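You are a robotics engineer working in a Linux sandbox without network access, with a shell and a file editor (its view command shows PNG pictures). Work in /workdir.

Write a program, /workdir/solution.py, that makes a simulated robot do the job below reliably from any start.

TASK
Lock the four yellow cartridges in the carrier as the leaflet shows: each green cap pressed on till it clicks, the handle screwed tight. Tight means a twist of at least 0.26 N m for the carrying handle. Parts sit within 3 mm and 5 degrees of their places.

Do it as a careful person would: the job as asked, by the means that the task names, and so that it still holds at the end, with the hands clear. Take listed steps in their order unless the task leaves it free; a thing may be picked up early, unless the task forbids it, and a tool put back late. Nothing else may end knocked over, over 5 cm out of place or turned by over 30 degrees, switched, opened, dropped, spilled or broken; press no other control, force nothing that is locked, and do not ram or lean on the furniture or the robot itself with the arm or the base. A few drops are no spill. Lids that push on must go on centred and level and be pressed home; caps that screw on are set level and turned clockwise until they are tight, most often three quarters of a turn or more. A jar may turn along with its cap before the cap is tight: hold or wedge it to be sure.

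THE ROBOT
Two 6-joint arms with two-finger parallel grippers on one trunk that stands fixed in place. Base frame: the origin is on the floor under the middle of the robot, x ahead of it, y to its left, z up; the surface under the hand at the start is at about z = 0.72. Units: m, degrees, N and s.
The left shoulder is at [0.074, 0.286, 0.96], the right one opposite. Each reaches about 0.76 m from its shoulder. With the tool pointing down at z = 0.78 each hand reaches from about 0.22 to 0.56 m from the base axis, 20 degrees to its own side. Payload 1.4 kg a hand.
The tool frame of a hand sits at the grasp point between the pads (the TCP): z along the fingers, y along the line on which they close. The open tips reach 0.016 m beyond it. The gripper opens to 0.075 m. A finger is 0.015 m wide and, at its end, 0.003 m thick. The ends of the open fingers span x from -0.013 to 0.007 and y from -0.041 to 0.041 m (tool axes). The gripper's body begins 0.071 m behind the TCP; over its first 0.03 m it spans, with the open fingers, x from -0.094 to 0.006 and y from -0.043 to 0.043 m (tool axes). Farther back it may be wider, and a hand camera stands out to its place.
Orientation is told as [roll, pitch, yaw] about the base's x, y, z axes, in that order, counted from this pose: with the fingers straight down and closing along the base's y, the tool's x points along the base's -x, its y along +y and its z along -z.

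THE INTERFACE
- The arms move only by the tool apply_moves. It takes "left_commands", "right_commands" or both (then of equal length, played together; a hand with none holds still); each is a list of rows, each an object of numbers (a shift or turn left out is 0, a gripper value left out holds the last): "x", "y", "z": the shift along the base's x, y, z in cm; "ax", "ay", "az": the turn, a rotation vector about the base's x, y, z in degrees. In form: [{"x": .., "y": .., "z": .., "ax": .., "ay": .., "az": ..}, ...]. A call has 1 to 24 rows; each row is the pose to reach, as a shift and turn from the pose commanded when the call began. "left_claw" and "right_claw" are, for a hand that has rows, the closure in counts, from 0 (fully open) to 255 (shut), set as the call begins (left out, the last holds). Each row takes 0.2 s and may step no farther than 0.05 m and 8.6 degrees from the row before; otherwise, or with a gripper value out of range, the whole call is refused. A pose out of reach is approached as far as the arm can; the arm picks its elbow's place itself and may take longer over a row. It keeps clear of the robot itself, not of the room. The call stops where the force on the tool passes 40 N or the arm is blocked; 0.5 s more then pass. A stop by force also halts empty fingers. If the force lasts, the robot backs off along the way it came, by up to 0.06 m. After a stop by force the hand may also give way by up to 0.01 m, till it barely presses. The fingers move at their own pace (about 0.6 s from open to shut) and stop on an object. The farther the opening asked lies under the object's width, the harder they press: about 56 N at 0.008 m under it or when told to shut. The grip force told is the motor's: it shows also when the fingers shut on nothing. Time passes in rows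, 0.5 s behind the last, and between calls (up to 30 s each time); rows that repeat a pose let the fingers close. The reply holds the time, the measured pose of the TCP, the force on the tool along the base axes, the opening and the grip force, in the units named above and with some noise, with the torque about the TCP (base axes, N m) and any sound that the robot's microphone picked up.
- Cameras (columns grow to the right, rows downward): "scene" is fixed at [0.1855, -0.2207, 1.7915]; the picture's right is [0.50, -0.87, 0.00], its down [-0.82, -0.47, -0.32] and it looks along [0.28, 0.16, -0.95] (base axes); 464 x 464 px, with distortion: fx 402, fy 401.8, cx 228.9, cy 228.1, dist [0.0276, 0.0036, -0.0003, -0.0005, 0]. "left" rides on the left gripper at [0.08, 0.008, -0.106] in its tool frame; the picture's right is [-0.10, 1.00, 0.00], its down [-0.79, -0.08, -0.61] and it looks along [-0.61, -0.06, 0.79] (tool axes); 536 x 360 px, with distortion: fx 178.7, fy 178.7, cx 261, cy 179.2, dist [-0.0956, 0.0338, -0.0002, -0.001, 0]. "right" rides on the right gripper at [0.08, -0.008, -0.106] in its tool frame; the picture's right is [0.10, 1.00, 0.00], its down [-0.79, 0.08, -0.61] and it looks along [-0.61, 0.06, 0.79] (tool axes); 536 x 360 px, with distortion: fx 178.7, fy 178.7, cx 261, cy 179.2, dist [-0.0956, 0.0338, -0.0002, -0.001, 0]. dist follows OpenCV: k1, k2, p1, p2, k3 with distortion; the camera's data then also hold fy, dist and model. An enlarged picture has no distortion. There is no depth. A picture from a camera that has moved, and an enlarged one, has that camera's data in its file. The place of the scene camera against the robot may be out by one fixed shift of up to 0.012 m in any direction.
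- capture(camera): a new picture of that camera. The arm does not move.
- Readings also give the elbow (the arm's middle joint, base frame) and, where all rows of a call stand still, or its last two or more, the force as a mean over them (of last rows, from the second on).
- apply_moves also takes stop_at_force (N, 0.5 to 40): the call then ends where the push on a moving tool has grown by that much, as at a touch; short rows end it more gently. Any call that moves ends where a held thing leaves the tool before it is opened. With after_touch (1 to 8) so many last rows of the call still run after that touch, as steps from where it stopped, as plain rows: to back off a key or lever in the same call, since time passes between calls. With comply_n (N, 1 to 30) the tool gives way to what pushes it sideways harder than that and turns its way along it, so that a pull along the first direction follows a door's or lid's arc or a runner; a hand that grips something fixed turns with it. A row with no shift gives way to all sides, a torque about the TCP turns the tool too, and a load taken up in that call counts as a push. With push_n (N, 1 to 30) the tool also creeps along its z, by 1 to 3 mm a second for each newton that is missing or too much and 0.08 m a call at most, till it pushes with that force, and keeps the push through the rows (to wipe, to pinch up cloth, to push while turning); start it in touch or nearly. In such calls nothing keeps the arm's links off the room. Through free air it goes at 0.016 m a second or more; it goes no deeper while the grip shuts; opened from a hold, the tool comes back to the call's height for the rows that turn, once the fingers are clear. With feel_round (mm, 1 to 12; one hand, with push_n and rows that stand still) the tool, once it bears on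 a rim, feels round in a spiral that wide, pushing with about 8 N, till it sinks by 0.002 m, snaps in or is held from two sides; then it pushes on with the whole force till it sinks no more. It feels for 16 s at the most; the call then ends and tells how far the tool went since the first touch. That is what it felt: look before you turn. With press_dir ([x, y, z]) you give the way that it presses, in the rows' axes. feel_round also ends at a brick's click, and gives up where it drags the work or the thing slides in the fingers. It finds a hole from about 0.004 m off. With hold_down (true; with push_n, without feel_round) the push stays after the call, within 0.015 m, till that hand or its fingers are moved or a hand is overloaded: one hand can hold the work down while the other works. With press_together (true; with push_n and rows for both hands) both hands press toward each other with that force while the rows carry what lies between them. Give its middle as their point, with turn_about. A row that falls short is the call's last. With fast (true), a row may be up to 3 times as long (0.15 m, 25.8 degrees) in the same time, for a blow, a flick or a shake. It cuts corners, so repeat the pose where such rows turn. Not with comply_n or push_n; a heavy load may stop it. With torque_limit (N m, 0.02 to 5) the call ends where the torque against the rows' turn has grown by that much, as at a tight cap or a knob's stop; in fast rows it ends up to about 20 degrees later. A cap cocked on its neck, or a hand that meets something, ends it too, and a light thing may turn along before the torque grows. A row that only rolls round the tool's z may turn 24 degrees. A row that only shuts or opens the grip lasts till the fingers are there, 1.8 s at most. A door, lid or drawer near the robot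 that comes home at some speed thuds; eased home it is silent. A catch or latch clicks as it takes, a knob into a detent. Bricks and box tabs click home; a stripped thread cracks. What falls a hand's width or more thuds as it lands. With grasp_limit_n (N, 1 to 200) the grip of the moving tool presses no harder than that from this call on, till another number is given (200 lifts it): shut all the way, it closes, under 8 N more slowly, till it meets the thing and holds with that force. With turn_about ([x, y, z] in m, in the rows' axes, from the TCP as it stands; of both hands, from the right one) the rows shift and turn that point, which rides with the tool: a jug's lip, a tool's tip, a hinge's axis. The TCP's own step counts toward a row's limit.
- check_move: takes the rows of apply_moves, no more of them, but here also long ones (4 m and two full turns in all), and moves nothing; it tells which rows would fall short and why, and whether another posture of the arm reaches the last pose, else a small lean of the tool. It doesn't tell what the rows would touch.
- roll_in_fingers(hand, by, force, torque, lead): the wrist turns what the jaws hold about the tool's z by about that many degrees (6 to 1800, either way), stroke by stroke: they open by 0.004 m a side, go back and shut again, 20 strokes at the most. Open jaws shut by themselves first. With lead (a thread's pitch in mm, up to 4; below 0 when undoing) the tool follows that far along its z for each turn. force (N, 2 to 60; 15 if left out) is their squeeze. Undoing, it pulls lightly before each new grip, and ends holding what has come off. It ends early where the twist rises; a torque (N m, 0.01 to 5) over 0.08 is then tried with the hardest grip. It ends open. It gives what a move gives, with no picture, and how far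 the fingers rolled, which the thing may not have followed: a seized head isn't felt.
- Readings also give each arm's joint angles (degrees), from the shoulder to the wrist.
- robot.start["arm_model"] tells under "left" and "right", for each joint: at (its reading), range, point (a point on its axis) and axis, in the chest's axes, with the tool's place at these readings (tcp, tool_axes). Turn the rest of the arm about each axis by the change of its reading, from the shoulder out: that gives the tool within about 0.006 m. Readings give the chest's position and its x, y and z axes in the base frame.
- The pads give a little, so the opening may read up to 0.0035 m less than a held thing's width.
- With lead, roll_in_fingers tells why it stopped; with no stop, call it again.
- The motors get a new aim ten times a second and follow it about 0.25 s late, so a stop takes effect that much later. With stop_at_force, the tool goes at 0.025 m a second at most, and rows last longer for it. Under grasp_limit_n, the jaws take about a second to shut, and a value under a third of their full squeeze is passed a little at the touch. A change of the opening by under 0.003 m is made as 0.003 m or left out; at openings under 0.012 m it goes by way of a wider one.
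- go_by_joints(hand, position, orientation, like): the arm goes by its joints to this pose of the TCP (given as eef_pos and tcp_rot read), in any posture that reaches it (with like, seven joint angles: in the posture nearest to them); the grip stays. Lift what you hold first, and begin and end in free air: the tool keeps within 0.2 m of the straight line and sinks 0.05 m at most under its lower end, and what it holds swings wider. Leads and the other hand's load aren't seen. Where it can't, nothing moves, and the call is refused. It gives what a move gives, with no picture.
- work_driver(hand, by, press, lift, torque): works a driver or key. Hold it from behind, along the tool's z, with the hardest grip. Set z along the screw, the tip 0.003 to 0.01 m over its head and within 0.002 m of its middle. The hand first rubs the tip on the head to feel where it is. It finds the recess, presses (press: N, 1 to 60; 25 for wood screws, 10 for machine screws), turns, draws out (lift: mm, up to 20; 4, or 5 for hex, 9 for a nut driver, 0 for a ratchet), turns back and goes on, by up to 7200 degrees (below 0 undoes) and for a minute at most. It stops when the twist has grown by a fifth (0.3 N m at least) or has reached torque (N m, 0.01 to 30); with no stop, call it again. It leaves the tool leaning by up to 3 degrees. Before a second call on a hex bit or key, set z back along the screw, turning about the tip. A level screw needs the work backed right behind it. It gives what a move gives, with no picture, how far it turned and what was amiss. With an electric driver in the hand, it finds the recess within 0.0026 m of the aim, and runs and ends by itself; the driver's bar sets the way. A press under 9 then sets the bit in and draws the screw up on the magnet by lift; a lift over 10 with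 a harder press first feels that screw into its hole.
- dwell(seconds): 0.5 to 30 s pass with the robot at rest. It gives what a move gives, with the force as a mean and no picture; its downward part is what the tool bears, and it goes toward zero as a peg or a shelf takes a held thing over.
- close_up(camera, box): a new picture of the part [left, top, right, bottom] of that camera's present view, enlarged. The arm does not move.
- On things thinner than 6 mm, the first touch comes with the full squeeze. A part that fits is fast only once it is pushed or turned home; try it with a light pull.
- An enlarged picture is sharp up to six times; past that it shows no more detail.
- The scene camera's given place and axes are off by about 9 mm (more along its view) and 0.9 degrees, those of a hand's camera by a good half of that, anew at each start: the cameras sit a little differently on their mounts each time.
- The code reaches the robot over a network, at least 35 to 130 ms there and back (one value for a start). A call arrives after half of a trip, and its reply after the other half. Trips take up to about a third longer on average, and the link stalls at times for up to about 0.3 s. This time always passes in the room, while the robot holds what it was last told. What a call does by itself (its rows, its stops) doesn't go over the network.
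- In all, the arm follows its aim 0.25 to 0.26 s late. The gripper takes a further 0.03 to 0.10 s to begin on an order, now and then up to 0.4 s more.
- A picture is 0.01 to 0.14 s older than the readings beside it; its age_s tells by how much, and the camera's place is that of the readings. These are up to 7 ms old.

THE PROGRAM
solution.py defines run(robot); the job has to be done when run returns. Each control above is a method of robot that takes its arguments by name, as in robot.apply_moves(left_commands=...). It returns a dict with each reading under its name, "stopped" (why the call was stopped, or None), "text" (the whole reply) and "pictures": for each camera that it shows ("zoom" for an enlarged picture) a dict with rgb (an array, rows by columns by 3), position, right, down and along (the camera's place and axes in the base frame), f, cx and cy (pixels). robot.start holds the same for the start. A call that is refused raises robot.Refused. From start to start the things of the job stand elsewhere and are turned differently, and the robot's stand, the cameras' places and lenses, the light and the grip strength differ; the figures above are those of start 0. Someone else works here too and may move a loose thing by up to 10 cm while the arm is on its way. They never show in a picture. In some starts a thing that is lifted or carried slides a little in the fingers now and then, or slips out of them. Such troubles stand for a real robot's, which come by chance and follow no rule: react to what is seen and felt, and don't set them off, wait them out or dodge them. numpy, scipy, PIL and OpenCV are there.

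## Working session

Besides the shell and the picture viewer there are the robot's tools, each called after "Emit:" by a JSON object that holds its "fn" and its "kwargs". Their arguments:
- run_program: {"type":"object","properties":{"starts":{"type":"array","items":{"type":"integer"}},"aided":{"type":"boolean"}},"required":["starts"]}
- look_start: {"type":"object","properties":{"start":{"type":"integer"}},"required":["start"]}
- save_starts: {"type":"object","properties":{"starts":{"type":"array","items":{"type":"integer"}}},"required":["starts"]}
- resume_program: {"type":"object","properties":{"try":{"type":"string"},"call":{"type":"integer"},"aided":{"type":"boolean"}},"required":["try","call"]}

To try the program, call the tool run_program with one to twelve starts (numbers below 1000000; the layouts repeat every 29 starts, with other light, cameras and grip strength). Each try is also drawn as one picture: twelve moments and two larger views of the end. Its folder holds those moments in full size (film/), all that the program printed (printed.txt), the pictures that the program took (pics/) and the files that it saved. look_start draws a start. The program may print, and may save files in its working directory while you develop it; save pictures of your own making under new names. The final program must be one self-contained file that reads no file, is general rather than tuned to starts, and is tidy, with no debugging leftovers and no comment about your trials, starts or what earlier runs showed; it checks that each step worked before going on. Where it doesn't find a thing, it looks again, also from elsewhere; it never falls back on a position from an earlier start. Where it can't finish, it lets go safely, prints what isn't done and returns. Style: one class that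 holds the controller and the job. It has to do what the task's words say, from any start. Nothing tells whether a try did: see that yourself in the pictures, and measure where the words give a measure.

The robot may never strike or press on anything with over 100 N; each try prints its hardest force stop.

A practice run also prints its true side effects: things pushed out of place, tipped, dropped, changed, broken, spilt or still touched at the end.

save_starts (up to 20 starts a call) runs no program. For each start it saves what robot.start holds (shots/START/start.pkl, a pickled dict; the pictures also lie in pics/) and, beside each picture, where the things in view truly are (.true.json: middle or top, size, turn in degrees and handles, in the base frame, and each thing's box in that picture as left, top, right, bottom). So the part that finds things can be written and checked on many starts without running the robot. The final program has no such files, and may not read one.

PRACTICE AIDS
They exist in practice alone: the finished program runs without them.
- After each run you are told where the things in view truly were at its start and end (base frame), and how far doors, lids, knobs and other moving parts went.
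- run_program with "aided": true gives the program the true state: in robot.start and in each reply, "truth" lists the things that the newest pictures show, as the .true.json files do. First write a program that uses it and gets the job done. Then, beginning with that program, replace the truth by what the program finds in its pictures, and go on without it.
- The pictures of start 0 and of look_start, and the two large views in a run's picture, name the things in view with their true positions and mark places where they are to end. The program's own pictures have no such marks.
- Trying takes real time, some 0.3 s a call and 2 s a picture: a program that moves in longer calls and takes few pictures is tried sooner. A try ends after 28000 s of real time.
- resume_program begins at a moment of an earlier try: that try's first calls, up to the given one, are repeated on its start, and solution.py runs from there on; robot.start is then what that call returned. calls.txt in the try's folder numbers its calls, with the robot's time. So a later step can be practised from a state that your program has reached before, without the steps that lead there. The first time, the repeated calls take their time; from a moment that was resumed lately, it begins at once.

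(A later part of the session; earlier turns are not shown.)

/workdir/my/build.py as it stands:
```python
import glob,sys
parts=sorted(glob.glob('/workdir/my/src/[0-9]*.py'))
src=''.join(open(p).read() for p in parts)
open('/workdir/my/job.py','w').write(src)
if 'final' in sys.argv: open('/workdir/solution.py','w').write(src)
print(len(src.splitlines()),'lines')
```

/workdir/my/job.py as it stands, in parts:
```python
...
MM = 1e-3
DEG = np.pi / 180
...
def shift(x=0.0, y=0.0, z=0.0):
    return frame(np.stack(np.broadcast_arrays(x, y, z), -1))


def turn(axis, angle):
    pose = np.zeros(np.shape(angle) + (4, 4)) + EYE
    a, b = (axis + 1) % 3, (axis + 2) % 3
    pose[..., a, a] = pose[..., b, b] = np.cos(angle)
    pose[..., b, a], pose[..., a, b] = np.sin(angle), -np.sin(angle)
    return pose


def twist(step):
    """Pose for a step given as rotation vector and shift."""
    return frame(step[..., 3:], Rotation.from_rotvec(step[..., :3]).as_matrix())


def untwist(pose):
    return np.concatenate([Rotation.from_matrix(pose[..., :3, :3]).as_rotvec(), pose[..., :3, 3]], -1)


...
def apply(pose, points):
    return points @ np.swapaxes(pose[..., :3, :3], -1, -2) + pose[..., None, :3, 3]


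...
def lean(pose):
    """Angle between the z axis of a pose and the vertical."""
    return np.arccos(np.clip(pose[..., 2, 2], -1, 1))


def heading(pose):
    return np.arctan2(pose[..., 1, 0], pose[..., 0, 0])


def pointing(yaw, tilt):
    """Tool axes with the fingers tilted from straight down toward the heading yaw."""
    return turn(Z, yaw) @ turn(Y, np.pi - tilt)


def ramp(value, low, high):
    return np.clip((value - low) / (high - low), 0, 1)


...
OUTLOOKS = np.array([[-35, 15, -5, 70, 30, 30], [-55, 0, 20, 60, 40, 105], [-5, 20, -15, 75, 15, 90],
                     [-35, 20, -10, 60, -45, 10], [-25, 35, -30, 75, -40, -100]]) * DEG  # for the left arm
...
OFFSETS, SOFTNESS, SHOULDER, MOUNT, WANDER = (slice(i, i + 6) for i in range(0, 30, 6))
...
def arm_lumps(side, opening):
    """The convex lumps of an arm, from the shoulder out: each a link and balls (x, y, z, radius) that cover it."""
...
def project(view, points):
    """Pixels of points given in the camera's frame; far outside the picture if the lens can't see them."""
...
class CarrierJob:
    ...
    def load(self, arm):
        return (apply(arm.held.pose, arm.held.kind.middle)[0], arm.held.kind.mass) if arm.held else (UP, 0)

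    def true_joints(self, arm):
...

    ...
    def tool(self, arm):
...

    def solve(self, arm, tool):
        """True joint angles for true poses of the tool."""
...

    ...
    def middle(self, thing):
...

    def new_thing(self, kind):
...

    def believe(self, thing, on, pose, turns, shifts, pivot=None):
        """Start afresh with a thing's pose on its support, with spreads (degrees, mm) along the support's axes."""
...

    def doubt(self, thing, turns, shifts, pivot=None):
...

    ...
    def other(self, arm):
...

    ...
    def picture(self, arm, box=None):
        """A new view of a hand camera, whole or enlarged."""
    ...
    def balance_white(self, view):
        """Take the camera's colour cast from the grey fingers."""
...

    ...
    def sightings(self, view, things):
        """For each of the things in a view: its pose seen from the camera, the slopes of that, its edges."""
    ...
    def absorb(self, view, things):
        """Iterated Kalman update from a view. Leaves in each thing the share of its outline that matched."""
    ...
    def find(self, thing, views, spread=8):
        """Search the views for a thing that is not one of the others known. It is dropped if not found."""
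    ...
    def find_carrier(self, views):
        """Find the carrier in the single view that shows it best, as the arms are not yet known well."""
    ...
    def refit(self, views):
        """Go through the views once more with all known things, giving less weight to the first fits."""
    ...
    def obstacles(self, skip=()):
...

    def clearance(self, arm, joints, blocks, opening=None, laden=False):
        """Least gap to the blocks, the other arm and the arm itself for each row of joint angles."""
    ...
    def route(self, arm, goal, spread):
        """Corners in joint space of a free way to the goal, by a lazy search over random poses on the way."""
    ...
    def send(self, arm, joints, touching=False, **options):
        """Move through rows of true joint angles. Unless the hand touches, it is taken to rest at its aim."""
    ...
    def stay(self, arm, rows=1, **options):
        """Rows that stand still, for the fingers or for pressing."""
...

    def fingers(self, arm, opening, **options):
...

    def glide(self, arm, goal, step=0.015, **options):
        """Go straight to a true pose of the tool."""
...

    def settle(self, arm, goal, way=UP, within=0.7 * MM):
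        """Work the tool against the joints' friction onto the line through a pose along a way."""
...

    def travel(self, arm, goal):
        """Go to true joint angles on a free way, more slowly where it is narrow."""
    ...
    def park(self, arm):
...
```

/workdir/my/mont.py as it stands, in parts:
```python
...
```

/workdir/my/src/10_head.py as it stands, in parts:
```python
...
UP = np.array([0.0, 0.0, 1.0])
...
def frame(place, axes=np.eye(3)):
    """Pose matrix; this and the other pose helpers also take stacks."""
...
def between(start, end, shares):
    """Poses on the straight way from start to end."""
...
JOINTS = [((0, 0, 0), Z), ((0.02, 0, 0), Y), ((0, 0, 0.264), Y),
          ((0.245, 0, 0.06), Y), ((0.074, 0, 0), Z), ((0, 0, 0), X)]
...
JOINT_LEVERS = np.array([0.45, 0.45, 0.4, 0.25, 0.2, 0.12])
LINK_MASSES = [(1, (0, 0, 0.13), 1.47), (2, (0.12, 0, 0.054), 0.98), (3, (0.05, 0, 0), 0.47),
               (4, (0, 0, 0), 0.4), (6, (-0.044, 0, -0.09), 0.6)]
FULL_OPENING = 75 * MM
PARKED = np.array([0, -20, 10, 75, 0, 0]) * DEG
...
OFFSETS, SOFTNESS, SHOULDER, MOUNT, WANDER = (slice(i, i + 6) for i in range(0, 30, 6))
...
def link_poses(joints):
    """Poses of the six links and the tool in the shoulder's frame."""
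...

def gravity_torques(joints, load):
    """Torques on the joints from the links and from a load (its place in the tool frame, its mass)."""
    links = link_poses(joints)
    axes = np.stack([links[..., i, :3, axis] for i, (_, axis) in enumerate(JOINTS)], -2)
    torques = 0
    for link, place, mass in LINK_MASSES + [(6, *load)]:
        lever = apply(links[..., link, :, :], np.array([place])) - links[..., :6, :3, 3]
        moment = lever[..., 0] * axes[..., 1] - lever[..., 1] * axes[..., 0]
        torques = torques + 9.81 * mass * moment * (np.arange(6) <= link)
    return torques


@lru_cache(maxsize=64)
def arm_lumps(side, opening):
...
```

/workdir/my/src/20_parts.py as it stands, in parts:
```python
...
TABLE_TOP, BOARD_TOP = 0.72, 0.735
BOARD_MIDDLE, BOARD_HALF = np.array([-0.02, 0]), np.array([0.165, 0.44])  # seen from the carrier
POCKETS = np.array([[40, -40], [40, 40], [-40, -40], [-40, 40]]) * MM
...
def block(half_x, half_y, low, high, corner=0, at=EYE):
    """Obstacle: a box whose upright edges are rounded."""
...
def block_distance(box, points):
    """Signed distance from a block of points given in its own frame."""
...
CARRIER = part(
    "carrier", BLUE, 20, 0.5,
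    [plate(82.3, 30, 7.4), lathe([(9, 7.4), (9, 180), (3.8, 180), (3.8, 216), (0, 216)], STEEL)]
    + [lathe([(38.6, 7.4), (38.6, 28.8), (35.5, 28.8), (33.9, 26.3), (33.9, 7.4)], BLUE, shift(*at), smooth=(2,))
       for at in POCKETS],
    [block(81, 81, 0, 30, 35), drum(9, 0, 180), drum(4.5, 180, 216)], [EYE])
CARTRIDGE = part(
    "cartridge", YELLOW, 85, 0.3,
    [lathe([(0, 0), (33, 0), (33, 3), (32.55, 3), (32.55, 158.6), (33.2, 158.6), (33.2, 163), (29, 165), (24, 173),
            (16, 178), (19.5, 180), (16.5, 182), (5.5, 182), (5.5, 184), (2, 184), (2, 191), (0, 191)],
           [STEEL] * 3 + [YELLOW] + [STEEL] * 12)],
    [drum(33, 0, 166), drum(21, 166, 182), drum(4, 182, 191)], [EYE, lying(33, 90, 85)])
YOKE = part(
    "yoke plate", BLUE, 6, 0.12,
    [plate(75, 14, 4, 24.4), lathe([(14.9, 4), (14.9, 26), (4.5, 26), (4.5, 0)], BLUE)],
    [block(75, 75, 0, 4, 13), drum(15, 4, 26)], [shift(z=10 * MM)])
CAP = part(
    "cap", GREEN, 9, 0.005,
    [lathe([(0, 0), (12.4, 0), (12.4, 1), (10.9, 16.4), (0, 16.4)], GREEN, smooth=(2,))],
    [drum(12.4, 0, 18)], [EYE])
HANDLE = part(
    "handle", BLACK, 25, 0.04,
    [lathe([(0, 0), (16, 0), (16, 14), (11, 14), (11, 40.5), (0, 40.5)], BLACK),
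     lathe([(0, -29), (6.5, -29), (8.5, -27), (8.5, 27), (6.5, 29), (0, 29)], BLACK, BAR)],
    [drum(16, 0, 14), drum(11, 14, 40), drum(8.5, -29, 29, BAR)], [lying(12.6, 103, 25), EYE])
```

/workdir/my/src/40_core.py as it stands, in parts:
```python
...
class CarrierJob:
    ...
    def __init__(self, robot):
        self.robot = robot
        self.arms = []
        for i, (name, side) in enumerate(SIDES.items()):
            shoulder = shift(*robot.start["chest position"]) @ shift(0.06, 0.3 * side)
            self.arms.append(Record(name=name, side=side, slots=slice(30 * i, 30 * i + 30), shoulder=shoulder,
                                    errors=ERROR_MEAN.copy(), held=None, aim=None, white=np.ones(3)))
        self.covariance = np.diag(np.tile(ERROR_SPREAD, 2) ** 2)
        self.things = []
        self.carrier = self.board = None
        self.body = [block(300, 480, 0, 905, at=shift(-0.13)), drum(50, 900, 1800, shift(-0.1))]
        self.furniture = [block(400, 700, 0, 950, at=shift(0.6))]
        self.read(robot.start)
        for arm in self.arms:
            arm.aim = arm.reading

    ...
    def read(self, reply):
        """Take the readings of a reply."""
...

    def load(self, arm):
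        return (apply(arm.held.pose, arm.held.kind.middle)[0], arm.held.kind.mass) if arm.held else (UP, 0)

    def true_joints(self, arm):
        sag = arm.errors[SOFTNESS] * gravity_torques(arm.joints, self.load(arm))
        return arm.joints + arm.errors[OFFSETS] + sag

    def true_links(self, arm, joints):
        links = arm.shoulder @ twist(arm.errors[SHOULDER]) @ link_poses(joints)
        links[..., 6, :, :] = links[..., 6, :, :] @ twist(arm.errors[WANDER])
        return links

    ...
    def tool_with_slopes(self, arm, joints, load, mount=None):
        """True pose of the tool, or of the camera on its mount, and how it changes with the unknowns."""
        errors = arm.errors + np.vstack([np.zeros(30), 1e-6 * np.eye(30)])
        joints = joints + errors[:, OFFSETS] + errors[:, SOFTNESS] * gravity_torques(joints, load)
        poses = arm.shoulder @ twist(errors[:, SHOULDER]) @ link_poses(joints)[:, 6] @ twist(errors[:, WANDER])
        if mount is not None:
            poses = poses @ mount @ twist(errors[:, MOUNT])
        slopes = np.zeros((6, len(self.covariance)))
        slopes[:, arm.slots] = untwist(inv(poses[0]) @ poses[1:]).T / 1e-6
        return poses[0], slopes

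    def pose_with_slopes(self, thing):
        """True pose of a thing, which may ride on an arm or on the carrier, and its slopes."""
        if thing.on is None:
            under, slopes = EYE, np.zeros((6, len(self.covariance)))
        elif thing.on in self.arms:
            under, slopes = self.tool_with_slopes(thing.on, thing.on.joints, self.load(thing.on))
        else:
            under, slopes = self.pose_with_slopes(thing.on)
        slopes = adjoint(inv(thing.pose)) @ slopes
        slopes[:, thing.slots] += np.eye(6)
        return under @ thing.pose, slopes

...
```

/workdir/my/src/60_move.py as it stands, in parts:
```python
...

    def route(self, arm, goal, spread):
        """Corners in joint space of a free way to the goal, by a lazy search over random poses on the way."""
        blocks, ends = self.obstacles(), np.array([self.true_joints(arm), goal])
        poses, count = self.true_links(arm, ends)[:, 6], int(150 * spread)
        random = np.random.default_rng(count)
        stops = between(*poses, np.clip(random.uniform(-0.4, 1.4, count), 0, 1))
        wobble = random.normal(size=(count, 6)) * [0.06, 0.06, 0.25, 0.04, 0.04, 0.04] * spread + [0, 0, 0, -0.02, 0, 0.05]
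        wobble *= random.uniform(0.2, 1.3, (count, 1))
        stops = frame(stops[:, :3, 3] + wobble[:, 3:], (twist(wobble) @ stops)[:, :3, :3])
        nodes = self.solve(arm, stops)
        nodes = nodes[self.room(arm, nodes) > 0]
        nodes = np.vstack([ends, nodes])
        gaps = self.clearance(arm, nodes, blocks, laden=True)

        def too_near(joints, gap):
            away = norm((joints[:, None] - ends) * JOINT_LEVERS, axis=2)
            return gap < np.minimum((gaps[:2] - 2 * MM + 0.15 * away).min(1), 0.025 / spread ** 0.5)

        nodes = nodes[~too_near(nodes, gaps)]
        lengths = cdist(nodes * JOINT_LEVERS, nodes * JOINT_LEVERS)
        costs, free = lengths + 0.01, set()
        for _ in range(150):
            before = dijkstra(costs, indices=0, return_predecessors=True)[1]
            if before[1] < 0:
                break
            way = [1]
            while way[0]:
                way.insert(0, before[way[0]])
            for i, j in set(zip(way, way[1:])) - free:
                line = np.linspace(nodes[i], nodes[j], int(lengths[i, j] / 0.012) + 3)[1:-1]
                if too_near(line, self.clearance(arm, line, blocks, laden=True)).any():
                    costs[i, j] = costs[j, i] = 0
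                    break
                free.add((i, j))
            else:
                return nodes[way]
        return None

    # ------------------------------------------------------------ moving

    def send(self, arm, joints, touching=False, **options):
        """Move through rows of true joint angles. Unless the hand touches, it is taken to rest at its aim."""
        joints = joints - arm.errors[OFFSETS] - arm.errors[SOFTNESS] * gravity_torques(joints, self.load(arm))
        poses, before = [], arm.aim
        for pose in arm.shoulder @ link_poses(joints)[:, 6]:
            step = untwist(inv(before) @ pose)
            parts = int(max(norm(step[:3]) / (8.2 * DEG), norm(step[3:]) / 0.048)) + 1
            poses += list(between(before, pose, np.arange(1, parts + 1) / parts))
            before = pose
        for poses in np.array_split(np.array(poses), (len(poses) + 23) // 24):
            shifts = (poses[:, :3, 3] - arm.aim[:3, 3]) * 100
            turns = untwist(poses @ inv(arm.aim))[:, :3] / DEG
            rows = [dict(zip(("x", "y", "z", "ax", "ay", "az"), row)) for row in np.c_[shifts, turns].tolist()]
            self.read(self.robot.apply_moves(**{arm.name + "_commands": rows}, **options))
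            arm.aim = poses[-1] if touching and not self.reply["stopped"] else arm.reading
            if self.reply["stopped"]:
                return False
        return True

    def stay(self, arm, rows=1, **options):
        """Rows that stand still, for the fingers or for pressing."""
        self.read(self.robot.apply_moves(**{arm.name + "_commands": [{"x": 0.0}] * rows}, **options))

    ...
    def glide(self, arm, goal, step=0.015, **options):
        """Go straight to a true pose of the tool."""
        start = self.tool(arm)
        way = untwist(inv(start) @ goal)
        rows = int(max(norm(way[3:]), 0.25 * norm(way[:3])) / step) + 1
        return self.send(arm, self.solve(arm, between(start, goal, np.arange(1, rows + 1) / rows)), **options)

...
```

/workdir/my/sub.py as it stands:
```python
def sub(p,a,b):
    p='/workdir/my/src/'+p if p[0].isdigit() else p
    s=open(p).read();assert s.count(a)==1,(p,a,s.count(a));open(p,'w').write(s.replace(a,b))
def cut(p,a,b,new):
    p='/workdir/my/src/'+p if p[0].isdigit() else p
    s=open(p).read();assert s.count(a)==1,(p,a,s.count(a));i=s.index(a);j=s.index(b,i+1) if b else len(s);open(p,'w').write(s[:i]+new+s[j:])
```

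```bash
cd /workdir/my
cat >> src/20_parts.py <<'E'

YAWS = turn(Z, np.arange(36) * 10 * DEG)


def holds(kind, width, opening, approach, choices, yaws=range(36)):
    """Give a part its grasps, each a height and a tilt of the tool, a slide along the fingers and a cost."""
    kind.width, kind.opening, kind.approach, kind.yaws = width * MM, opening * MM, approach * MM, list(yaws)
    balls = np.vstack([balls for _, balls in arm_lumps(1, kind.opening)[3:]])
    kind.grasps, kind.costs = [], []
    for height, tilt, slide, cost in choices:
        grasp = shift(z=height * MM) @ turn(Z, 90 * DEG) @ pointing(0, tilt * DEG) @ shift(z=-slide * MM)
        gaps = np.min([block_distance(box, apply(inv(box.at) @ grasp, balls[:, :3])) for box in kind.blocks], 0)
        if (gaps - balls[:, 3] > np.where(balls[:, 2] > -0.06, 2.5, 7) * MM).all():
            kind.grasps.append(grasp)
            kind.costs.append(cost)
    kind.grasps, kind.costs = np.array(kind.grasps), np.array(kind.costs)


holds(CARTRIDGE, 65, 75, 85, [(height, tilt, 0, abs(height - 142) / 60 + (abs(tilt - 25) / 70) ** 2)
                             for height in (148, 138, 120, 100, 85) for tilt in range(-50, 101, 10)])
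holds(YOKE, 30, 55, 55, [(height, tilt, slide, (tilt / 60) ** 2 + slide / 20)
                        for height, slide in ((17, 5), (17, 8)) for tilt in range(-20, 51, 5)])
holds(CAP, 23, 45, 55, [(11, tilt, slide, (tilt / 60) ** 2 + slide / 20) for slide in (6, 9) for tilt in range(-40, 76, 5)])

E
cat > src/70_hands.py <<'E'
    # ------------------------------------------------------------ looking again

    def look(self, arm, *things, whole=True):
        """Look with a hand camera, enlarging the given things. Returns the views."""
        views = []
        if whole:
            views.append(self.picture(arm))
            arm.view = views[-1]
            self.absorb(views[-1], self.things)
        if things:
            to_camera = inv(self.tool(arm) @ arm.view.mount @ twist(arm.errors[MOUNT]))
            points = np.vstack([apply(to_camera @ self.pose(thing), thing.kind.skin) for thing in things])
            pixels = project(arm.view, points).clip(0, arm.view.image.shape[1::-1])
            size = np.array(arm.view.image.shape[1::-1])
            share = np.clip(((np.ptp(pixels, axis=0) + 24) / size).max(), 0.55 * MM * arm.view.focal[0] / points[:, 2].mean() / 2, 1)
            corner = np.clip((pixels.min(0) + pixels.max(0) - share * size) / 2, 0, (1 - share) * size)
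            if share < 0.8:
                earlier = [thing.match for thing in self.things]
                views.append(self.picture(arm, [*corner, *(corner + max(share, 1 / 6) * size)]))
                self.absorb(views[-1], self.things)
                for thing, match in zip(self.things, earlier):
                    thing.match = match if thing.match is None and whole else thing.match
        self.note("look", arm, things, views)
        return views

    # ------------------------------------------------------------ choosing grasps

    def effort(self, arm, tools, thing, lift, opening):
        """Cost of coming to, lifting from and leaving each of these tool poses; infinite where it can't be done."""
        back = thing.kind.approach
        stages = np.stack([tools, shift(z=lift) @ tools, tools @ shift(z=-0.4 * back), tools @ shift(z=-back)], -3)
        joints = self.solve(arm, stages)
        room = self.room(arm, joints).min(-1)
        cost, near = np.full(room.shape, np.inf), room > 0
        if near.any():
            gaps = self.clearance(arm, joints[near].reshape(-1, 6), self.obstacles([thing]), opening).reshape(-1, 4)
            gap = (gaps - np.array([0, 2, 2, 5]) * MM).min(1)
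            strain = ramp(room[near], 20 * DEG, 0) ** 2 + 0.1 * (joints[near][:, 0, 4:] ** 2).sum(1)
            cost[near] = np.where(gap > 2.5 * MM, strain + 2 * ramp(gap, 18 * MM, 0) ** 2, np.inf)
        return cost

    def grasp_efforts(self, arm, thing, pose, lift, opening, usable=True):
        """Table over yaws and grasps of what it costs to hold a thing at a pose."""
        kind = thing.kind
        usable = np.broadcast_to(usable, (len(YAWS), len(kind.grasps)))
        tools = (pose @ YAWS[:, None] @ kind.grasps)[usable]
        lever = norm((tools[:, :3, 3] - apply(pose, kind.middle))[:, :2], axis=1)
        table = np.full(usable.shape, np.inf)
        table[usable] = self.effort(arm, tools, thing, lift, opening) + (kind.mass * lever / 0.008) ** 2
        return table

    def plan(self, thing, pose, goals):
        """The cheapest way to bring a thing from a pose to one of the goals in one grasp, if there is one."""
        kind, best = thing.kind, None
        for arm in self.arms:
            allowed = np.isin(np.arange(len(YAWS)), kind.yaws)[:, None]
            take = self.grasp_efforts(arm, thing, pose, 0.04, kind.opening, allowed) + kind.costs
            for goal in goals if np.isfinite(take).any() else ():
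                put = self.grasp_efforts(arm, thing, goal.pose, goal.hover, kind.width + 0.01, np.isfinite(take).any(0))
                total = take + goal.cost + np.min([np.roll(put, step, 0) for step in range(0, len(YAWS), goal.period)], 0)
                yaw, grasp = np.unravel_index(total.argmin(), total.shape)
                if total.min() < (best.cost if best else np.inf):
                    best = Record(arm=arm, goal=goal, grasp=YAWS[yaw] @ kind.grasps[grasp], cost=total.min())
        return best

    # ------------------------------------------------------------ taking and putting

    def reach(self, arm, tool):
        return self.room(arm, self.solve(arm, tool)) > -3 * DEG and self.travel(arm, self.solve(arm, tool))

    def take(self, thing, plan):
        """Grasp a thing and lift it. False if it isn't where it was, or the grasp misses."""
        arm, kind = plan.arm, thing.kind
        self.park(self.other(arm))
        if abs(arm.opening - kind.opening) > 3 * MM:
            self.fingers(arm, kind.opening)
        if not self.reach(arm, self.pose(thing) @ plan.grasp @ shift(z=-kind.approach)):
            return False
        planned = self.middle(thing)
        for back in (0.4 * kind.approach, 0):
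            self.doubt(thing, (0, 0, 2), (3, 3, 0))
            self.look(arm, thing)
            if (thing.match or 0) < 0.45 or norm(self.middle(thing) - planned) > 0.012:
                return False
            goal = self.pose(thing) @ plan.grasp @ shift(z=-back)
            self.glide(arm, goal, 0.012)
            self.settle(arm, goal, goal[:3, 2], 1.2 * MM)
        self.note("at grasp", arm, thing, goal)
        self.fingers(arm, 0)
        self.note("shut", arm, thing, goal)
        if abs(arm.opening + 1.5 * MM - kind.width) > 4 * MM:
            self.fingers(arm, kind.opening)
            self.glide(arm, self.tool(arm) @ shift(z=-kind.approach))
            return False
        off = untwist(inv(self.tool(arm)) @ self.pose(thing) @ plan.grasp) * [0, 1, 0, 1, 0, 1]
        self.believe(thing, arm, twist(off) @ inv(plan.grasp), (0.7, 2, 0.7), (1.5, 0.5, 1.5), np.zeros(3))
        arm.held = thing
        self.glide(arm, shift(z=0.04) @ self.tool(arm), 0.01)
        return True

    def carry(self, arm, goal):
        """Bring the held thing over a goal; gives the goal's pose turned as suits the arm, or None."""
        thing = arm.held
        turns = turn(Z, np.arange(0, 360, 5 if goal.period == 1 else 10 * goal.period) * DEG)
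        costs = self.effort(arm, goal.pose @ turns @ inv(thing.pose), thing, goal.hover, thing.kind.width + 0.01)
        for i in np.argsort(costs)[:3]:
            if np.isfinite(costs[i]) and self.reach(arm, shift(z=goal.hover) @ goal.pose @ turns[i] @ inv(thing.pose)):
                return turns[i]
        return None

    def let_go(self, arm, on, spread):
        """Open the fingers a little and draw the hand back."""
        thing, pose = arm.held, self.pose(arm.held)
        self.fingers(arm, thing.kind.width + 0.01)
        arm.held = None
        self.believe(thing, on, pose if on is None else inv(self.pose(on)) @ pose, (1, 1, 2), (spread,) * 3)
        self.glide(arm, self.tool(arm) @ shift(z=-thing.kind.approach), 0.012)

    def survey(self):
        for arm in self.arms:
            self.balance_white(self.picture(arm))
            self.send(arm, self.true_joints(arm) + np.outer([0.3, 0.6, 1], [0, -5, -3, -6, 0, 0]) * DEG)
        self.furniture.append(block(600, 50, 0, 2000, at=shift(0.4, -0.52)))
        views = []
        for arm in self.arms:
            self.park(self.other(arm))
            for joints in OUTLOOKS:
                self.travel(arm, joints * [arm.side, 1, 1, 1, arm.side, arm.side])
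                views.append(self.picture(arm))
                arm.view = views[-1]
        self.carrier = self.find_carrier(views)
        self.board = self.carrier.pose @ shift(*BOARD_MIDDLE)
        for kind in [CARTRIDGE] * 4 + [YOKE] + [CAP] * 4 + [HANDLE]:
            self.find(self.new_thing(kind), views)
        self.refit(views)
        self.board = self.carrier.pose @ shift(*BOARD_MIDDLE)
        yoke = self.pose(self.of_kind(YOKE)[0])
        self.furniture = [block(1000, 1000, -100, -15, at=self.board), block(*BOARD_HALF / MM, -15, 0, at=self.board),
                          block(600, 50, 0, 2000, at=self.board @ shift(y=-0.545)),
                          block(100, 270, -20, 290, at=self.board @ shift(0.185, -0.22) @ turn(Y, 20 * DEG) @ shift(0.1)),
                          block(90, 90, 0, 12, at=shift(*yoke[:2, 3], BOARD_TOP) @ turn(Z, heading(yoke)))]

    def of_kind(self, kind):
        return [thing for thing in self.things if thing.kind is kind]

E
cat > dev.py <<'E'
from job import *
import job,pickle,time,os,sys
from mont import mont
np.set_printoptions(precision=1,suppress=True,linewidth=200)
NAMES={'carrier base':CARRIER,'yellow gas cartridge':CARTRIDGE,'yoke plate':YOKE,'green stem cap':CAP,'carrying handle':HANDLE}
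KINDS={k.name:k for k in NAMES.values()}
CEN={'carrier':108,'cartridge':95.5,'yoke plate':13,'cap':9,'handle':24.5}
SKIP=('left_','right_','chest','text','pictures','time','truth','head pan')
class Spy:
    def __init__(s,r): s.r=r;s.start=r.start;s.Refused=r.Refused;s.calls=0;s.truth=r.start.get('truth')
    def __getattr__(s,n):
        f=getattr(s.r,n)
        def g(**k):
            s.calls+=1;o=f(**k)
            if o.get('truth'): s.truth=o['truth']
            x={a:b for a,b in o.items() if not a.startswith(SKIP) and b is not None}
            if x and n!='check_move': print(f'   !! #{s.calls}',x)
            return o
        return g
def overlay(J,v,scale=1,things=None):
    im=cv2.resize(np.clip(v.image,0,255).astype(np.uint8),None,fx=scale,fy=scale,interpolation=cv2.INTER_CUBIC)
    for s in J.sightings(v,J.things if things is None else things):
        for u in s.edges.pixels: cv2.circle(im,tuple(np.round((u*scale+(scale-1)/2)*16).astype(int)),12,(255,0,255),-1,cv2.LINE_AA,4)
    return im
class Dev(CarrierJob):
    pics=True;loud=True;keep=None
    def __init__(s,robot): super().__init__(Spy(robot))
    def err(s,t):
        """estimate minus truth, relative to the carrier, mm"""
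        T=s.robot.truth or [];c=apply(s.pose(t),np.array([0,0,CEN[t.kind.name]/1000]))[0]
        b=[o for o in T if o['name']=='carrier base']
        if b and not hasattr(s,'b0'): s.b0=np.array(b[0]['centre'])
        if b: s.b0=np.array(b[0]['centre'])
        o=[o for o in T if NAMES.get(o['name']) is t.kind]
        if not o or not hasattr(s,'b0'): return '?'
        c=c-apply(s.pose(s.carrier),np.array([0,0,.108]))[0]+s.b0
        o=min(o,key=lambda o:norm(c-o['centre']))
        return f"err{(c-o['centre'])*1000} true{(o['centre']-s.b0)*1000+[0,0,108-CEN[t.kind.name]]} tilt {lean(s.pose(t))/DEG:.1f}/{o['tilt']} yaw {o['yaw']}"
    def state(s,arm,tag='',goal=None):
        r=s.reply;n=arm.name;e='' if goal is None else f"miss{(s.tool(arm)-goal)[:3,3]*1000}"
        print(f"  #{s.robot.calls} t{r['time']:.0f} {tag} {e} F{np.array(r.get(n+'_mean force',r[n+'_ft_force']))} T{np.round(r[n+'_wrist_torque'],2).tolist()} w{arm.opening*1000:.1f} g{r[n+'_grasp_force']}")
    def note(s,w,*a):
        if w=='look':
            arm,things,views=a
            if s.pics:
                for i,v in enumerate(views): cv2.imwrite(f'o{s.robot.calls-len(views)+i+1:03d}.jpg',overlay(s,v)[...,::-1])
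            if s.loud: print(f'  #{s.robot.calls} look',*[f"{t.kind.name} m{-1 if t.match is None else t.match:.2f} {s.err(t)}" for t in things],*[f'BAD {t.kind.name} {t.match:.2f}' for t in s.things if t.match is not None and t.match<0.45 and t not in things])
        elif w in('at grasp','shut') and s.loud: s.state(a[0],w,a[2])
    def save(s,name):
        d={k:v for k,v in s.__dict__.items() if k not in('robot','reply')}
        class P(pickle.Pickler):
            def persistent_id(_,o): return next((n for n,k in KINDS.items() if k is o),None)
        P(open(name+'.pkl','wb')).dump(d);print('saved',name,'at call',s.robot.calls+getattr(s,'base',0),'t',s.reply['time'],'cpu',round(time.process_time()))
    def restore_from(s,path):
        class U(pickle.Unpickler):
            def persistent_load(_,n): return KINDS[n]
        s.__dict__.update(U(open(path,'rb')).load());return s
E
cat > ../solution.py <<'E'
import sys; sys.path.insert(0,'/workdir/my')
from dev import *
def run(robot):
    J=Dev(robot);J.survey();J.save('survey')
    for k,p in enumerate(POCKETS):
        seat=shift(*p,7.4*MM)
        goal=Record(pose=J.pose(J.carrier)@seat,hover=0.04,period=1,cost=0);t0=time.process_time()
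        plans=[(J.plan(t,J.pose(t),[goal]),t) for t in J.of_kind(CARTRIDGE) if not t.done]
        print([p and round(p.cost,2) for p,t in plans],round(time.process_time()-t0,1))
        plan,t=min([x for x in plans if x[0]],key=lambda x:x[0].cost);a=plan.arm
        print(a.name,'h',plan.grasp[2,3],'tilt',180-lean(plan.grasp)/DEG)
        if not J.take(t,plan): print('take failed');return
        J.stay(a,3);J.state(a,'lifted');J.look(a,t)
        R=J.carry(a,goal)
        if R is None: print('no carry');return
        for h in (40,28,13,0,-4):
            G=shift(z=h*MM)@J.pose(J.carrier)@seat@R@inv(t.pose)
            J.glide(a,G,0.006,touching=h<20)
            if h>20: J.settle(a,G)
            J.stay(a,2);J.state(a,f'h{h}',G);J.look(a,t)
        J.let_go(a,J.carrier,1);t.done=True;J.look(a,t)
        if k==1: break
E
python3 build.py; python3 -c "
from job import *
for k in (CARTRIDGE,YOKE,CAP): print(k.name,len(k.grasps),sorted({(round(g[2,3]*1000),round(np.degrees(np.arctan2(g[1,2],-g[2,2])))) for g in k.grasps})[::4])"
```

```text
1181 lines
cartridge 49 [(85, -50), (100, -50), (100, 100), (120, 60), (120, 100), (138, -20), (138, 20), (138, 60), (138, 100), (148, -20), (148, 20), (148, 60), (148, 100)]
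yoke plate 15 [(22, 50), (24, 30), (25, -10), (25, 10)]
cap 48 [(13, 70), (14, 65), (15, 65), (16, -25), (16, 40), (17, -15), (17, 5), (17, 45), (18, 35), (19, -20), (20, -15), (20, 5)]
```

Emit:
{"fn": "run_program", "kwargs": {"starts": [7], "aided": true}}

```text
start 7: the program ran to its end; ended at 66 s after 39 calls; force stops 0; side effects: ca can is still touched; picture: runs/010_start7/film.png
truly, at the start (base frame, m): yellow gas cartridge middle [0.514, 0.243, 0.83], turned 177.0 degrees; yellow gas cartridge middle [0.341, 0.273, 0.83], turned 8.0 degrees; yellow gas cartridge middle [0.469, 0.35, 0.83], turned -122.0 degrees; yellow gas cartridge middle [0.313, 0.054, 0.83], turned -16.0 degrees; yoke plate middle [0.485, -0.365, 0.76], turned -90.0 degrees; carrying handle middle [0.322, -0.185, 0.748], turned 170.0 degrees; green stem cap middle [0.309, -0.104, 0.744], turned 107.0 degrees; green stem cap middle [0.289, -0.25, 0.744], turned -54.0 degrees; green stem cap middle [0.509, -0.228, 0.744], turned 155.0 degrees; green stem cap middle [0.568, -0.182, 0.744], turned 51.0 degrees; carrier base middle [0.455, -0.03, 0.843], turned -90.0 degrees; cartridge board middle [0.435, -0.03, 0.733], turned -90.0 degrees
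truly, at the end (base frame, m): yellow gas cartridge middle [0.514, 0.243, 0.83], turned 177.0 degrees; yellow gas cartridge middle [0.341, 0.273, 0.83], turned 8.0 degrees; yellow gas cartridge middle [0.469, 0.35, 0.83], turned -122.0 degrees; yellow gas cartridge middle [0.307, 0.046, 0.852], turned -16.0 degrees; yoke plate middle [0.485, -0.365, 0.76], turned -90.0 degrees; carrying handle middle [0.322, -0.185, 0.748], turned 170.0 degrees; green stem cap middle [0.309, -0.104, 0.744], turned 107.0 degrees; green stem cap middle [0.289, -0.25, 0.744], turned -54.0 degrees; green stem cap middle [0.509, -0.228, 0.744], turned 155.0 degrees; green stem cap middle [0.568, -0.182, 0.744], turned 51.0 degrees; carrier base middle [0.455, -0.03, 0.843], turned -90.0 degrees; cartridge board middle [0.435, -0.03, 0.733], turned -90.0 degrees
: [90.0, -150.0]}
   !! #7 {'taken': ''}
   !! #8 {"left joints allow a turn about the tool's z of": [10.0, -230.0]}
   !! #9 {'taken': ''}
   !! #10 {"left joints allow a turn about the tool's z of": [20.0, -220.0]}
   !! #11 {'taken': ''}
   !! #12 {"left joints allow a turn about the tool's z of": [110.0, -130.0]}
   !! #13 {'taken': ''}
   !! #14 {"left joints allow a turn about the tool's z of": [50.0, -10.0]}
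   !! #15 {'taken': ''}
   !! #16 {"left joints allow a turn about the tool's z of": [130.0, -130.0]}
   !! #17 {"right joints allow a turn about the tool's z of": [150.0, -90.0]}
   !! #18 {'taken': ''}
   !! #19 {"right joints allow a turn about the tool's z of": [230.0, -10.0]}
   !! #20 {'taken': ''}
   !! #21 {"right joints allow a turn about the tool's z of": [220.0, -20.0]}
   !! #22 {'taken': ''}
   !! #23 {"right joints allow a turn about the tool's z of": [130.0, -110.0]}
   !! #24 {'taken': ''}
   !! #25 {"right joints allow a turn about the tool's z of": [10.0, -60.0]}
   !! #26 {'taken': ''}
saved survey at call 26 t 43.6 cpu 9
[None, np.float64(0.79), np.float64(1.12), np.float64(0.46)] 0.6
right h 0.138 tilt 20.0
   !! #27 {"right joints allow a turn about the tool's z of": [110.0, -130.0]}
   !! #28 {'taken': ''}
   !! #29 {'2.31 times; it has an f, cx and cy of its own': ''}
  #29 look cartridge m0.88 err[0.  0.4 1. ] true[-142.    84.    -0.5] tilt 0.1/0 yaw -16.0
   !! #30 {"right joints allow a turn about the tool's z of": [110.0, -130.0]}
   !! #31 {"right joints allow a turn about the tool's z of": [110.0, -130.0]}
   !! #32 {'taken': ''}
   !! #33 {'1.86 times; it has an f, cx and cy of its own': ''}
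  #33 look cartridge m0.74 err[-0.   0.5  0.9] true[-142.    84.    -0.5] tilt 0.1/0 yaw -16.0
   !! #34 {"right joints allow a turn about the tool's z of": [110.0, -130.0]}
  #34 t62 at grasp miss[0.4 0.3 1.6] F[ 0.2 -0.7  1.2] T[-0.04, 0.06, 0.01] w74.9 g0.1
   !! #35 {"right joints allow a turn about the tool's z of": [110.0, -130.0]}
  #35 t63 shut miss[0.7 0.1 1.6] F[-3.1 -3.9  0.4] T[0.1, -0.03, -0.03] w66.2 g54.7
   !! #36 {"right joints allow a turn about the tool's z of": [110.0, -130.0]}
   !! #37 {"right joints allow a turn about the tool's z of": [110.0, -130.0]}
  #37 t66 lifted  F[-0.1  0.2 -4.5] T[0.06, 0.01, 0.0] w66.2 g55.3
   !! #38 {'taken': ''}
   !! #39 {'1.54 times; it has an f, cx and cy of its own': ''}
  #39 look cartridge m0.70 err[1.4 1.2 0.1] true[-148.    76.    21.5] tilt 3.9/3 yaw -16.0
no carry
```

```bash
cd /workdir/my; python3 - <<'E'
from sub import *
sub('dev.py',"if not a.startswith(SKIP) and b is not None}","if not a.startswith(SKIP) and b is not None and a!='taken' and 'joints allow' not in a and 'an f, cx' not in a}")
sub('dev.py',"s.__dict__.update(U(open(path,'rb')).load());return s","""s.__dict__.update(U(open(path,'rb')).load());s.robot.calls=s.at;return s
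def offline(path):
    J=Dev.__new__(Dev);J.robot=Record(truth=None,calls=0);return J.restore_from(path)""")
sub('dev.py',"d={k:v for k,v in s.__dict__.items() if k not in('robot','reply')}","s.at=s.robot.calls;d={k:v for k,v in s.__dict__.items() if k not in('robot','reply')}")
sub('dev.py',"s.robot.calls+getattr(s,'base',0)","s.at")
sub('/workdir/solution.py',"J.survey();J.save('survey')","J.at=26;J.restore_from('/workdir/runs/010_start7/survey.pkl')")
sub('/workdir/solution.py',"print('no carry');return","print('no carry');J.save('fail');return")
E
python3 - <<'E'
from dev import *
class U(pickle.Unpickler):
    def persistent_load(_,n): return KINDS[n]
J=Dev.__new__(Dev);J.robot=Record(truth=None,calls=0);J.at=26;J.restore_from('../runs/010_start7/survey.pkl')
t=min(J.of_kind(CARTRIDGE),key=lambda t:J.pose(t)[1,3]);goal=Record(pose=J.pose(J.carrier)@shift(*POCKETS[0],7.4*MM),hover=0.04,period=1,cost=0)
p=J.plan(t,J.pose(t),[goal]);a=p.arm;T=shift(z=0.022)@J.pose(t)@p.grasp
a.joints=J.solve(a,T)-a.errors[OFFSETS];J.believe(t,a,inv(p.grasp),(1,1,1),(1,1,1));a.held=t;a.opening=0.066;J.arms[0].joints=PARKED
turns=turn(Z,np.arange(0,360,5)*DEG);c=J.effort(a,goal.pose@turns@inv(t.pose),t,0.04,0.075);print(np.sort(c)[:8]*10)
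G=shift(z=.04)@goal.pose@turns[c.argmin()]@inv(t.pose);q=J.solve(a,G);print(q/DEG,J.clearance(a,np.array([J.true_joints(a),q]),J.obstacles(),laden=True)*1000)
for sp in(1,2,4):
    t0=time.time();r=J.route(a,q,sp);print(r if r is None else r/DEG,time.time()-t0)
E
```

```text
[ 3.9  3.9  5.4  5.7  8.1 10.  11.5  inf]
[ 28.9  45.1 -32.9  66.6 -15.7  52.6] [15.9 15. ]
None 0.7434535026550293
None 0.7849388122558594
[[ 54.8  28.2   1.6  42.1  -1.    5. ]
 [ 56.   27.9   0.3  45.4   0.1   4.2]
 [ 31.   26.5 -12.   69.3 -20.2  61.2]
 [ 29.4  43.2 -29.7  70.5 -22.5  61.9]
 [ 28.9  45.1 -32.9  66.6 -15.7  52.6]] 0.818781852722168
```

```bash
cd /workdir/my; python3 - <<'E'
from sub import *
cut('60_move.py','    def route(','    # -----','''    def route(self, arm, goal, spread):
        """Corners in joint space of a free way to the goal, by a lazy search over random poses on the way."""
        blocks, ends = self.obstacles(), np.array([self.true_joints(arm), goal])
        end_gaps = self.clearance(arm, ends, blocks, laden=True)

        def roomy(joints):
            away = norm((joints[:, None] - ends) * JOINT_LEVERS, axis=2)
            wanted = np.minimum((end_gaps - 2 * MM + 0.08 * away).min(1), 0.02 / spread ** 0.5)
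            return self.clearance(arm, joints, blocks, laden=True) > wanted

        def free(start, end):
            return roomy(np.linspace(start, end, int(norm((end - start) * JOINT_LEVERS) / 0.012) + 3)[1:-1]).all()

        if free(*ends):
            return ends
        random, count = np.random.default_rng(spread), 400 * spread
        stops = between(*self.true_links(arm, ends)[:, 6], np.clip(random.uniform(-0.3, 1.3, count), 0, 1))
        wobble = random.normal([0, 0, 0, -0.01, 0, 0.03], [0.07, 0.07, 0.25, 0.04, 0.04, 0.025], (count, 6))
        wobble *= random.uniform(0.1, 1.5 + 0.5 * spread, (count, 1))
        nodes = self.solve(arm, frame(stops[:, :3, 3] + wobble[:, 3:], (twist(wobble) @ stops)[:, :3, :3]))
        nodes = nodes[self.room(arm, nodes) > 0]
        nodes = np.vstack([ends, nodes[roomy(nodes)]])
        lengths = cdist(nodes * JOINT_LEVERS, nodes * JOINT_LEVERS)
        costs, tested = 0.003 + lengths + 15 * lengths ** 2, set()
        for _ in range(60):
            before, way = dijkstra(costs, indices=0, return_predecessors=True)[1], [1]
            if before[1] < 0:
                break
            while way[0]:
                way.insert(0, before[way[0]])
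            blocked = [(i, j) for i, j in set(zip(way, way[1:])) - tested if not free(nodes[i], nodes[j])]
            tested.update(zip(way, way[1:]))
            for i, j in blocked:
                costs[i, j] = costs[j, i] = 0
            if not blocked:
                corners = [0]
                while corners[-1] < len(way) - 1:
                    here = corners[-1]
                    corners.append(next(k for k in range(len(way) - 1, here, -1)
                                        if k == here + 1 or free(nodes[way[here]], nodes[way[k]])))
                return nodes[way][corners]
        return None

''')
cut('10_head.py','def gravity_torques','@lru_cache','''def weight_torques(joints, masses):
    """Torques on the joints from masses, each given as link, place on the link and mass."""
    links = link_poses(joints)
    axes = np.stack([links[..., i, :3, axis] for i, (_, axis) in enumerate(JOINTS)], -2)
    torques = 0
    for link, place, mass in masses:
        lever = apply(links[..., link, :, :], np.array([place])) - links[..., :6, :3, 3]
        moment = lever[..., 0] * axes[..., 1] - lever[..., 1] * axes[..., 0]
        torques = torques + 9.81 * mass * moment * (np.arange(6) <= link)
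    return torques


''')
sub('10_head.py','FULL_OPENING =','JOINT_STIFFNESS = np.array([80, 80, 80, 10, 10, 10])\nFULL_OPENING =')
cut('40_core.py','    def load(','    def true_links','''    def true_joints(self, arm):
        sag = arm.errors[SOFTNESS] * weight_torques(arm.joints, LINK_MASSES + [arm.load])
        return arm.joints + arm.errors[OFFSETS] + sag

''')
s=open('src/40_core.py').read()
s=s.replace('self.load(thing.on)','thing.on.load').replace('self.load(arm)','arm.load').replace('gravity_torques(joints, load)','weight_torques(joints, LINK_MASSES + [load])').replace('held=None, aim=None,','held=None, load=(6, UP, 0), aim=None,')
open('src/40_core.py','w').write(s)
cut('60_move.py','    def send(','    def stay','''    def command(self, arm, joints):
        """Poses to command so that the soft joints, under their load, come to these readings."""
        return arm.shoulder @ link_poses(joints - weight_torques(joints, [arm.load]) / JOINT_STIFFNESS)[..., 6, :, :]

    def bear(self, arm, force, place=None):
        """From the next move on, carry a weight at a place in the tool frame; below zero, press down there."""
        arm.load = (6, arm.load[1] if place is None else place, force / 9.81)

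    def send(self, arm, joints, touching=False, step=0.048, **options):
        """Move through rows of true joint angles. Unless the hand touches, it is taken to rest at its aim."""
        joints = joints - arm.errors[OFFSETS] - arm.errors[SOFTNESS] * weight_torques(joints, LINK_MASSES + [arm.load])
        poses, before = [], arm.aim
        for pose in self.command(arm, joints):
            way = untwist(inv(before) @ pose)
            parts = int(max(norm(way[:3]) / (8.2 * DEG), norm(way[3:]) / step)) + 1
            poses += list(between(before, pose, np.arange(1, parts + 1) / parts))
            before = pose
        for poses in np.array_split(np.array(poses), (len(poses) + 23) // 24):
            shifts = (poses[:, :3, 3] - arm.aim[:3, 3]) * 100
            turns = untwist(poses @ inv(arm.aim))[:, :3] / DEG
            rows = [dict(zip(("x", "y", "z", "ax", "ay", "az"), row)) for row in np.c_[shifts, turns].tolist()]
            self.read(self.robot.apply_moves(**{arm.name + "_commands": rows}, **options))
            arm.aim = poses[-1] if touching and not self.reply["stopped"] else self.command(arm, arm.joints)
            if self.reply["stopped"]:
                return False
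        return True

''')
sub('60_move.py',"np.arange(1, rows + 1) / rows)), **options)","np.arange(1, rows + 1) / rows)), step=1.5 * step, **options)")
sub('70_hands.py',"        arm.held = thing\n","        arm.held = thing\n        self.bear(arm, 9.81 * kind.mass, apply(thing.pose, kind.middle)[0])\n")
sub('20_parts.py','YELLOW, 85, 0.3,','YELLOW, 85, 0.37,')
sub('dev.py',"s.calls+=1;o=f(**k)","s.calls+=1;o=f(**k);s.log.append((n,k,{a:b for a,b in o.items() if a not in('pictures','text')}))")
sub('dev.py',"s.calls=0;","s.calls=0;s.log=[];")
sub('dev.py',"P(open(name+'.pkl','wb')).dump(d);","P(open(name+'.pkl','wb')).dump(d);pickle.dump(s.robot.log,open('log.pkl','wb'));")
sub('/workdir/solution.py',"J.restore_from('/workdir/runs/010_start7/survey.pkl')","J.restore_from('/workdir/runs/010_start7/survey.pkl')\n    for a in J.arms: a.load=(6,UP,0);a.view.load=a.load")
sub('/workdir/solution.py',"            J.glide(a,G,0.006","            if h<0: J.bear(a,-2)\n            J.glide(a,G,0.006")
sub('/workdir/solution.py',"        J.let_go(","        J.bear(a,0);J.let_go(")
sub('/workdir/solution.py',"        if k==1: break","    J.save('cans')")
sub('/workdir/solution.py',"(40,28,13,0,-4)","(28,13,0,-0.1)")
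E
python3 build.py
```

```text
1193 lines
```

Emit:
{"fn": "resume_program", "kwargs": {"try": "010_start7", "call": 26, "aided": true}}

```text
start 7: the program ran to its end; ended at 198 s after 155 calls; force stops 0; side effects: none; picture: runs/011_start7/film.png
truly, at the start (base frame, m): yellow gas cartridge middle [0.514, 0.243, 0.83], turned 177.0 degrees; yellow gas cartridge middle [0.341, 0.273, 0.83], turned 8.0 degrees; yellow gas cartridge middle [0.469, 0.35, 0.83], turned -122.0 degrees; yellow gas cartridge middle [0.313, 0.054, 0.83], turned -16.0 degrees; yoke plate middle [0.485, -0.365, 0.76], turned -90.0 degrees; carrying handle middle [0.322, -0.185, 0.748], turned 170.0 degrees; green stem cap middle [0.309, -0.104, 0.744], turned 107.0 degrees; green stem cap middle [0.289, -0.25, 0.744], turned -54.0 degrees; green stem cap middle [0.509, -0.228, 0.744], turned 155.0 degrees; green stem cap middle [0.568, -0.182, 0.744], turned 51.0 degrees; carrier base middle [0.455, -0.03, 0.843], turned -90.0 degrees; cartridge board middle [0.435, -0.03, 0.733], turned -90.0 degrees
truly, at the end (base frame, m): yellow gas cartridge middle [0.496, 0.009, 0.851], turned 57.0 degrees; yellow gas cartridge middle [0.418, 0.006, 0.849], turned -7.0 degrees; yellow gas cartridge middle [0.414, -0.07, 0.838], turned -114.0 degrees; yellow gas cartridge middle [0.495, -0.07, 0.838], turned -92.0 degrees; yoke plate middle [0.485, -0.365, 0.76], turned -90.0 degrees; carrying handle middle [0.322, -0.185, 0.748], turned 170.0 degrees; green stem cap middle [0.309, -0.104, 0.744], turned 107.0 degrees; green stem cap middle [0.289, -0.25, 0.744], turned -54.0 degrees; green stem cap middle [0.509, -0.228, 0.744], turned 155.0 degrees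; green stem cap middle [0.568, -0.182, 0.744], turned 51.0 degrees; carrier base middle [0.455, -0.03, 0.843], turned -90.0 degrees; cartridge board middle [0.435, -0.03, 0.733], turned -90.0 degrees
0.4 1.1] T[-0.06, 0.06, -0.04] w66.2 g55.1
  #118 t140 lifted  F[ 0.6  0.1 -4.6] T[0.0, -0.03, -0.01] w66.2 g54.8
  #120 look cartridge m0.86 err[ 1.1 -0.5 -0.1] true[ 14.  380.   34.5] tilt 0.3/0 yaw -122.0
  #126 t150 h28 miss[-0.3  0.4  1.1] F[-1.1  1.4 -4.5] T[-0.02, -0.01, 0.01] w66.2 g55.1
  #128 look cartridge m0.80 err[ 0.7 -0.2  1.3] true[-41.  -40.   34.5] tilt 0.2/1 yaw -112.0
  #130 t153 h13 miss[0.4 0.5 4.8] F[ 1.2 -2.3 -2.1] T[0.06, 0.02, 0.01] w66.2 g55.1
  #132 look cartridge m0.81 err[-0.2  1.   0.9] true[-40.  -41.   24.5] tilt 0.2/1 yaw -112.0
  #134 t155 h0 miss[-0.9 -0.1  6.7] F[-0.2  0.1 -2.1] T[0.0, 0.07, -0.01] w66.2 g55.0
  #136 look cartridge m0.79 err[-0.6 -0.2  0.9] true[-40.  -40.   13.5] tilt 0.5/1 yaw -112.0 BAD cartridge 0.00
  #138 t159 h-0.1 miss[-0.5  0.2  2.2] F[ 0.3 -0.9  3.1] T[0.0, 0.09, 0.04] w66.2 g55.0
  #140 look cartridge m0.81 err[0.1 0.1 0.7] true[-41.  -40.    8.5] tilt 0.1/0 yaw -112.0
  #144 look cartridge m0.79 err[-0.7 -0.1  1.2] true[-41.  -40.    7.5] tilt 0.8/0 yaw -114.0 BAD cartridge 0.07
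[np.float64(0.76)] 0.2
left h 0.148 tilt 40.0
  #147 look cartridge m0.85 err[0.3 0.7 0.9] true[-114.   303.    -0.5] tilt 0.1/0 yaw 8.0
  #153 look cartridge m0.83 err[0.2 0.8 0.9] true[-114.   303.    -0.5] tilt 0.1/0 yaw 8.0
  #154 t173 at grasp miss[-0.  -0.2  0.8] F[-0.8  4.2  2.9] T[-0.03, 0.06, -0.16] w74.9 g0.0
  #155 t175 shut miss[-0.1 -0.4  0.7] F[-0.   0.7  2.3] T[0.02, 0.08, -0.04] w65.9 g54.7
  #157 t178 lifted  F[ 0.5 -0.9 -4.3] T[0.01, -0.03, 0.01] w65.9 g54.9
  #159 look cartridge m0.85 err[-0.2  1.5  0.8] true[-115.   303.    37.5] tilt 0.5/0 yaw 8.0
  #163 t184 h28 miss[-0.  -0.5 -0.2] F[-0.8  0.5 -2.7] T[-0.07, 0.02, 0.05] w65.9 g55.1
  #165 look cartridge m0.54 err[-0.1  1.5  2. ] true[-40.   38.   33.5] tilt 0.1/1 yaw -7.0
  #167 t187 h13 miss[ 0.5 -0.7  1.9] F[-0.2 -0.1 -2.2] T[0.02, 0.08, 0.02] w65.9 g55.2
  #169 look cartridge m0.64 err[-0.8  1.3  2. ] true[-39.   38.   20.5] tilt 0.3/1 yaw -7.0
  #171 t190 h0 miss[ 2.9 -3.9 12.9] F[ 0.4 -0.1  2.9] T[0.22, 0.28, -0.02] w65.9 g54.7
  #173 look cartridge m0.19 err[ 1.5 -0.8  1.2] true[-38.   36.   19.5] tilt 1.1/2 yaw -7.0
  #175 t194 h-0.1 miss[ 3.6 -4.1 12.8] F[-1.   0.1  7.7] T[0.2, 0.3, 0.0] w65.9 g54.3
  #177 look cartridge m0.09 err[ 1.3 -1.4  2. ] true[-37.   36.   18.5] tilt 1.5/3 yaw -7.0
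  #181 look cartridge m0.79 err[ 0.3 -0.3  1. ] true[-37.   36.   18.5] tilt 2.6/3 yaw -7.0 BAD cartridge 0.05
saved cans at call 181 t 197.5 cpu 15
```

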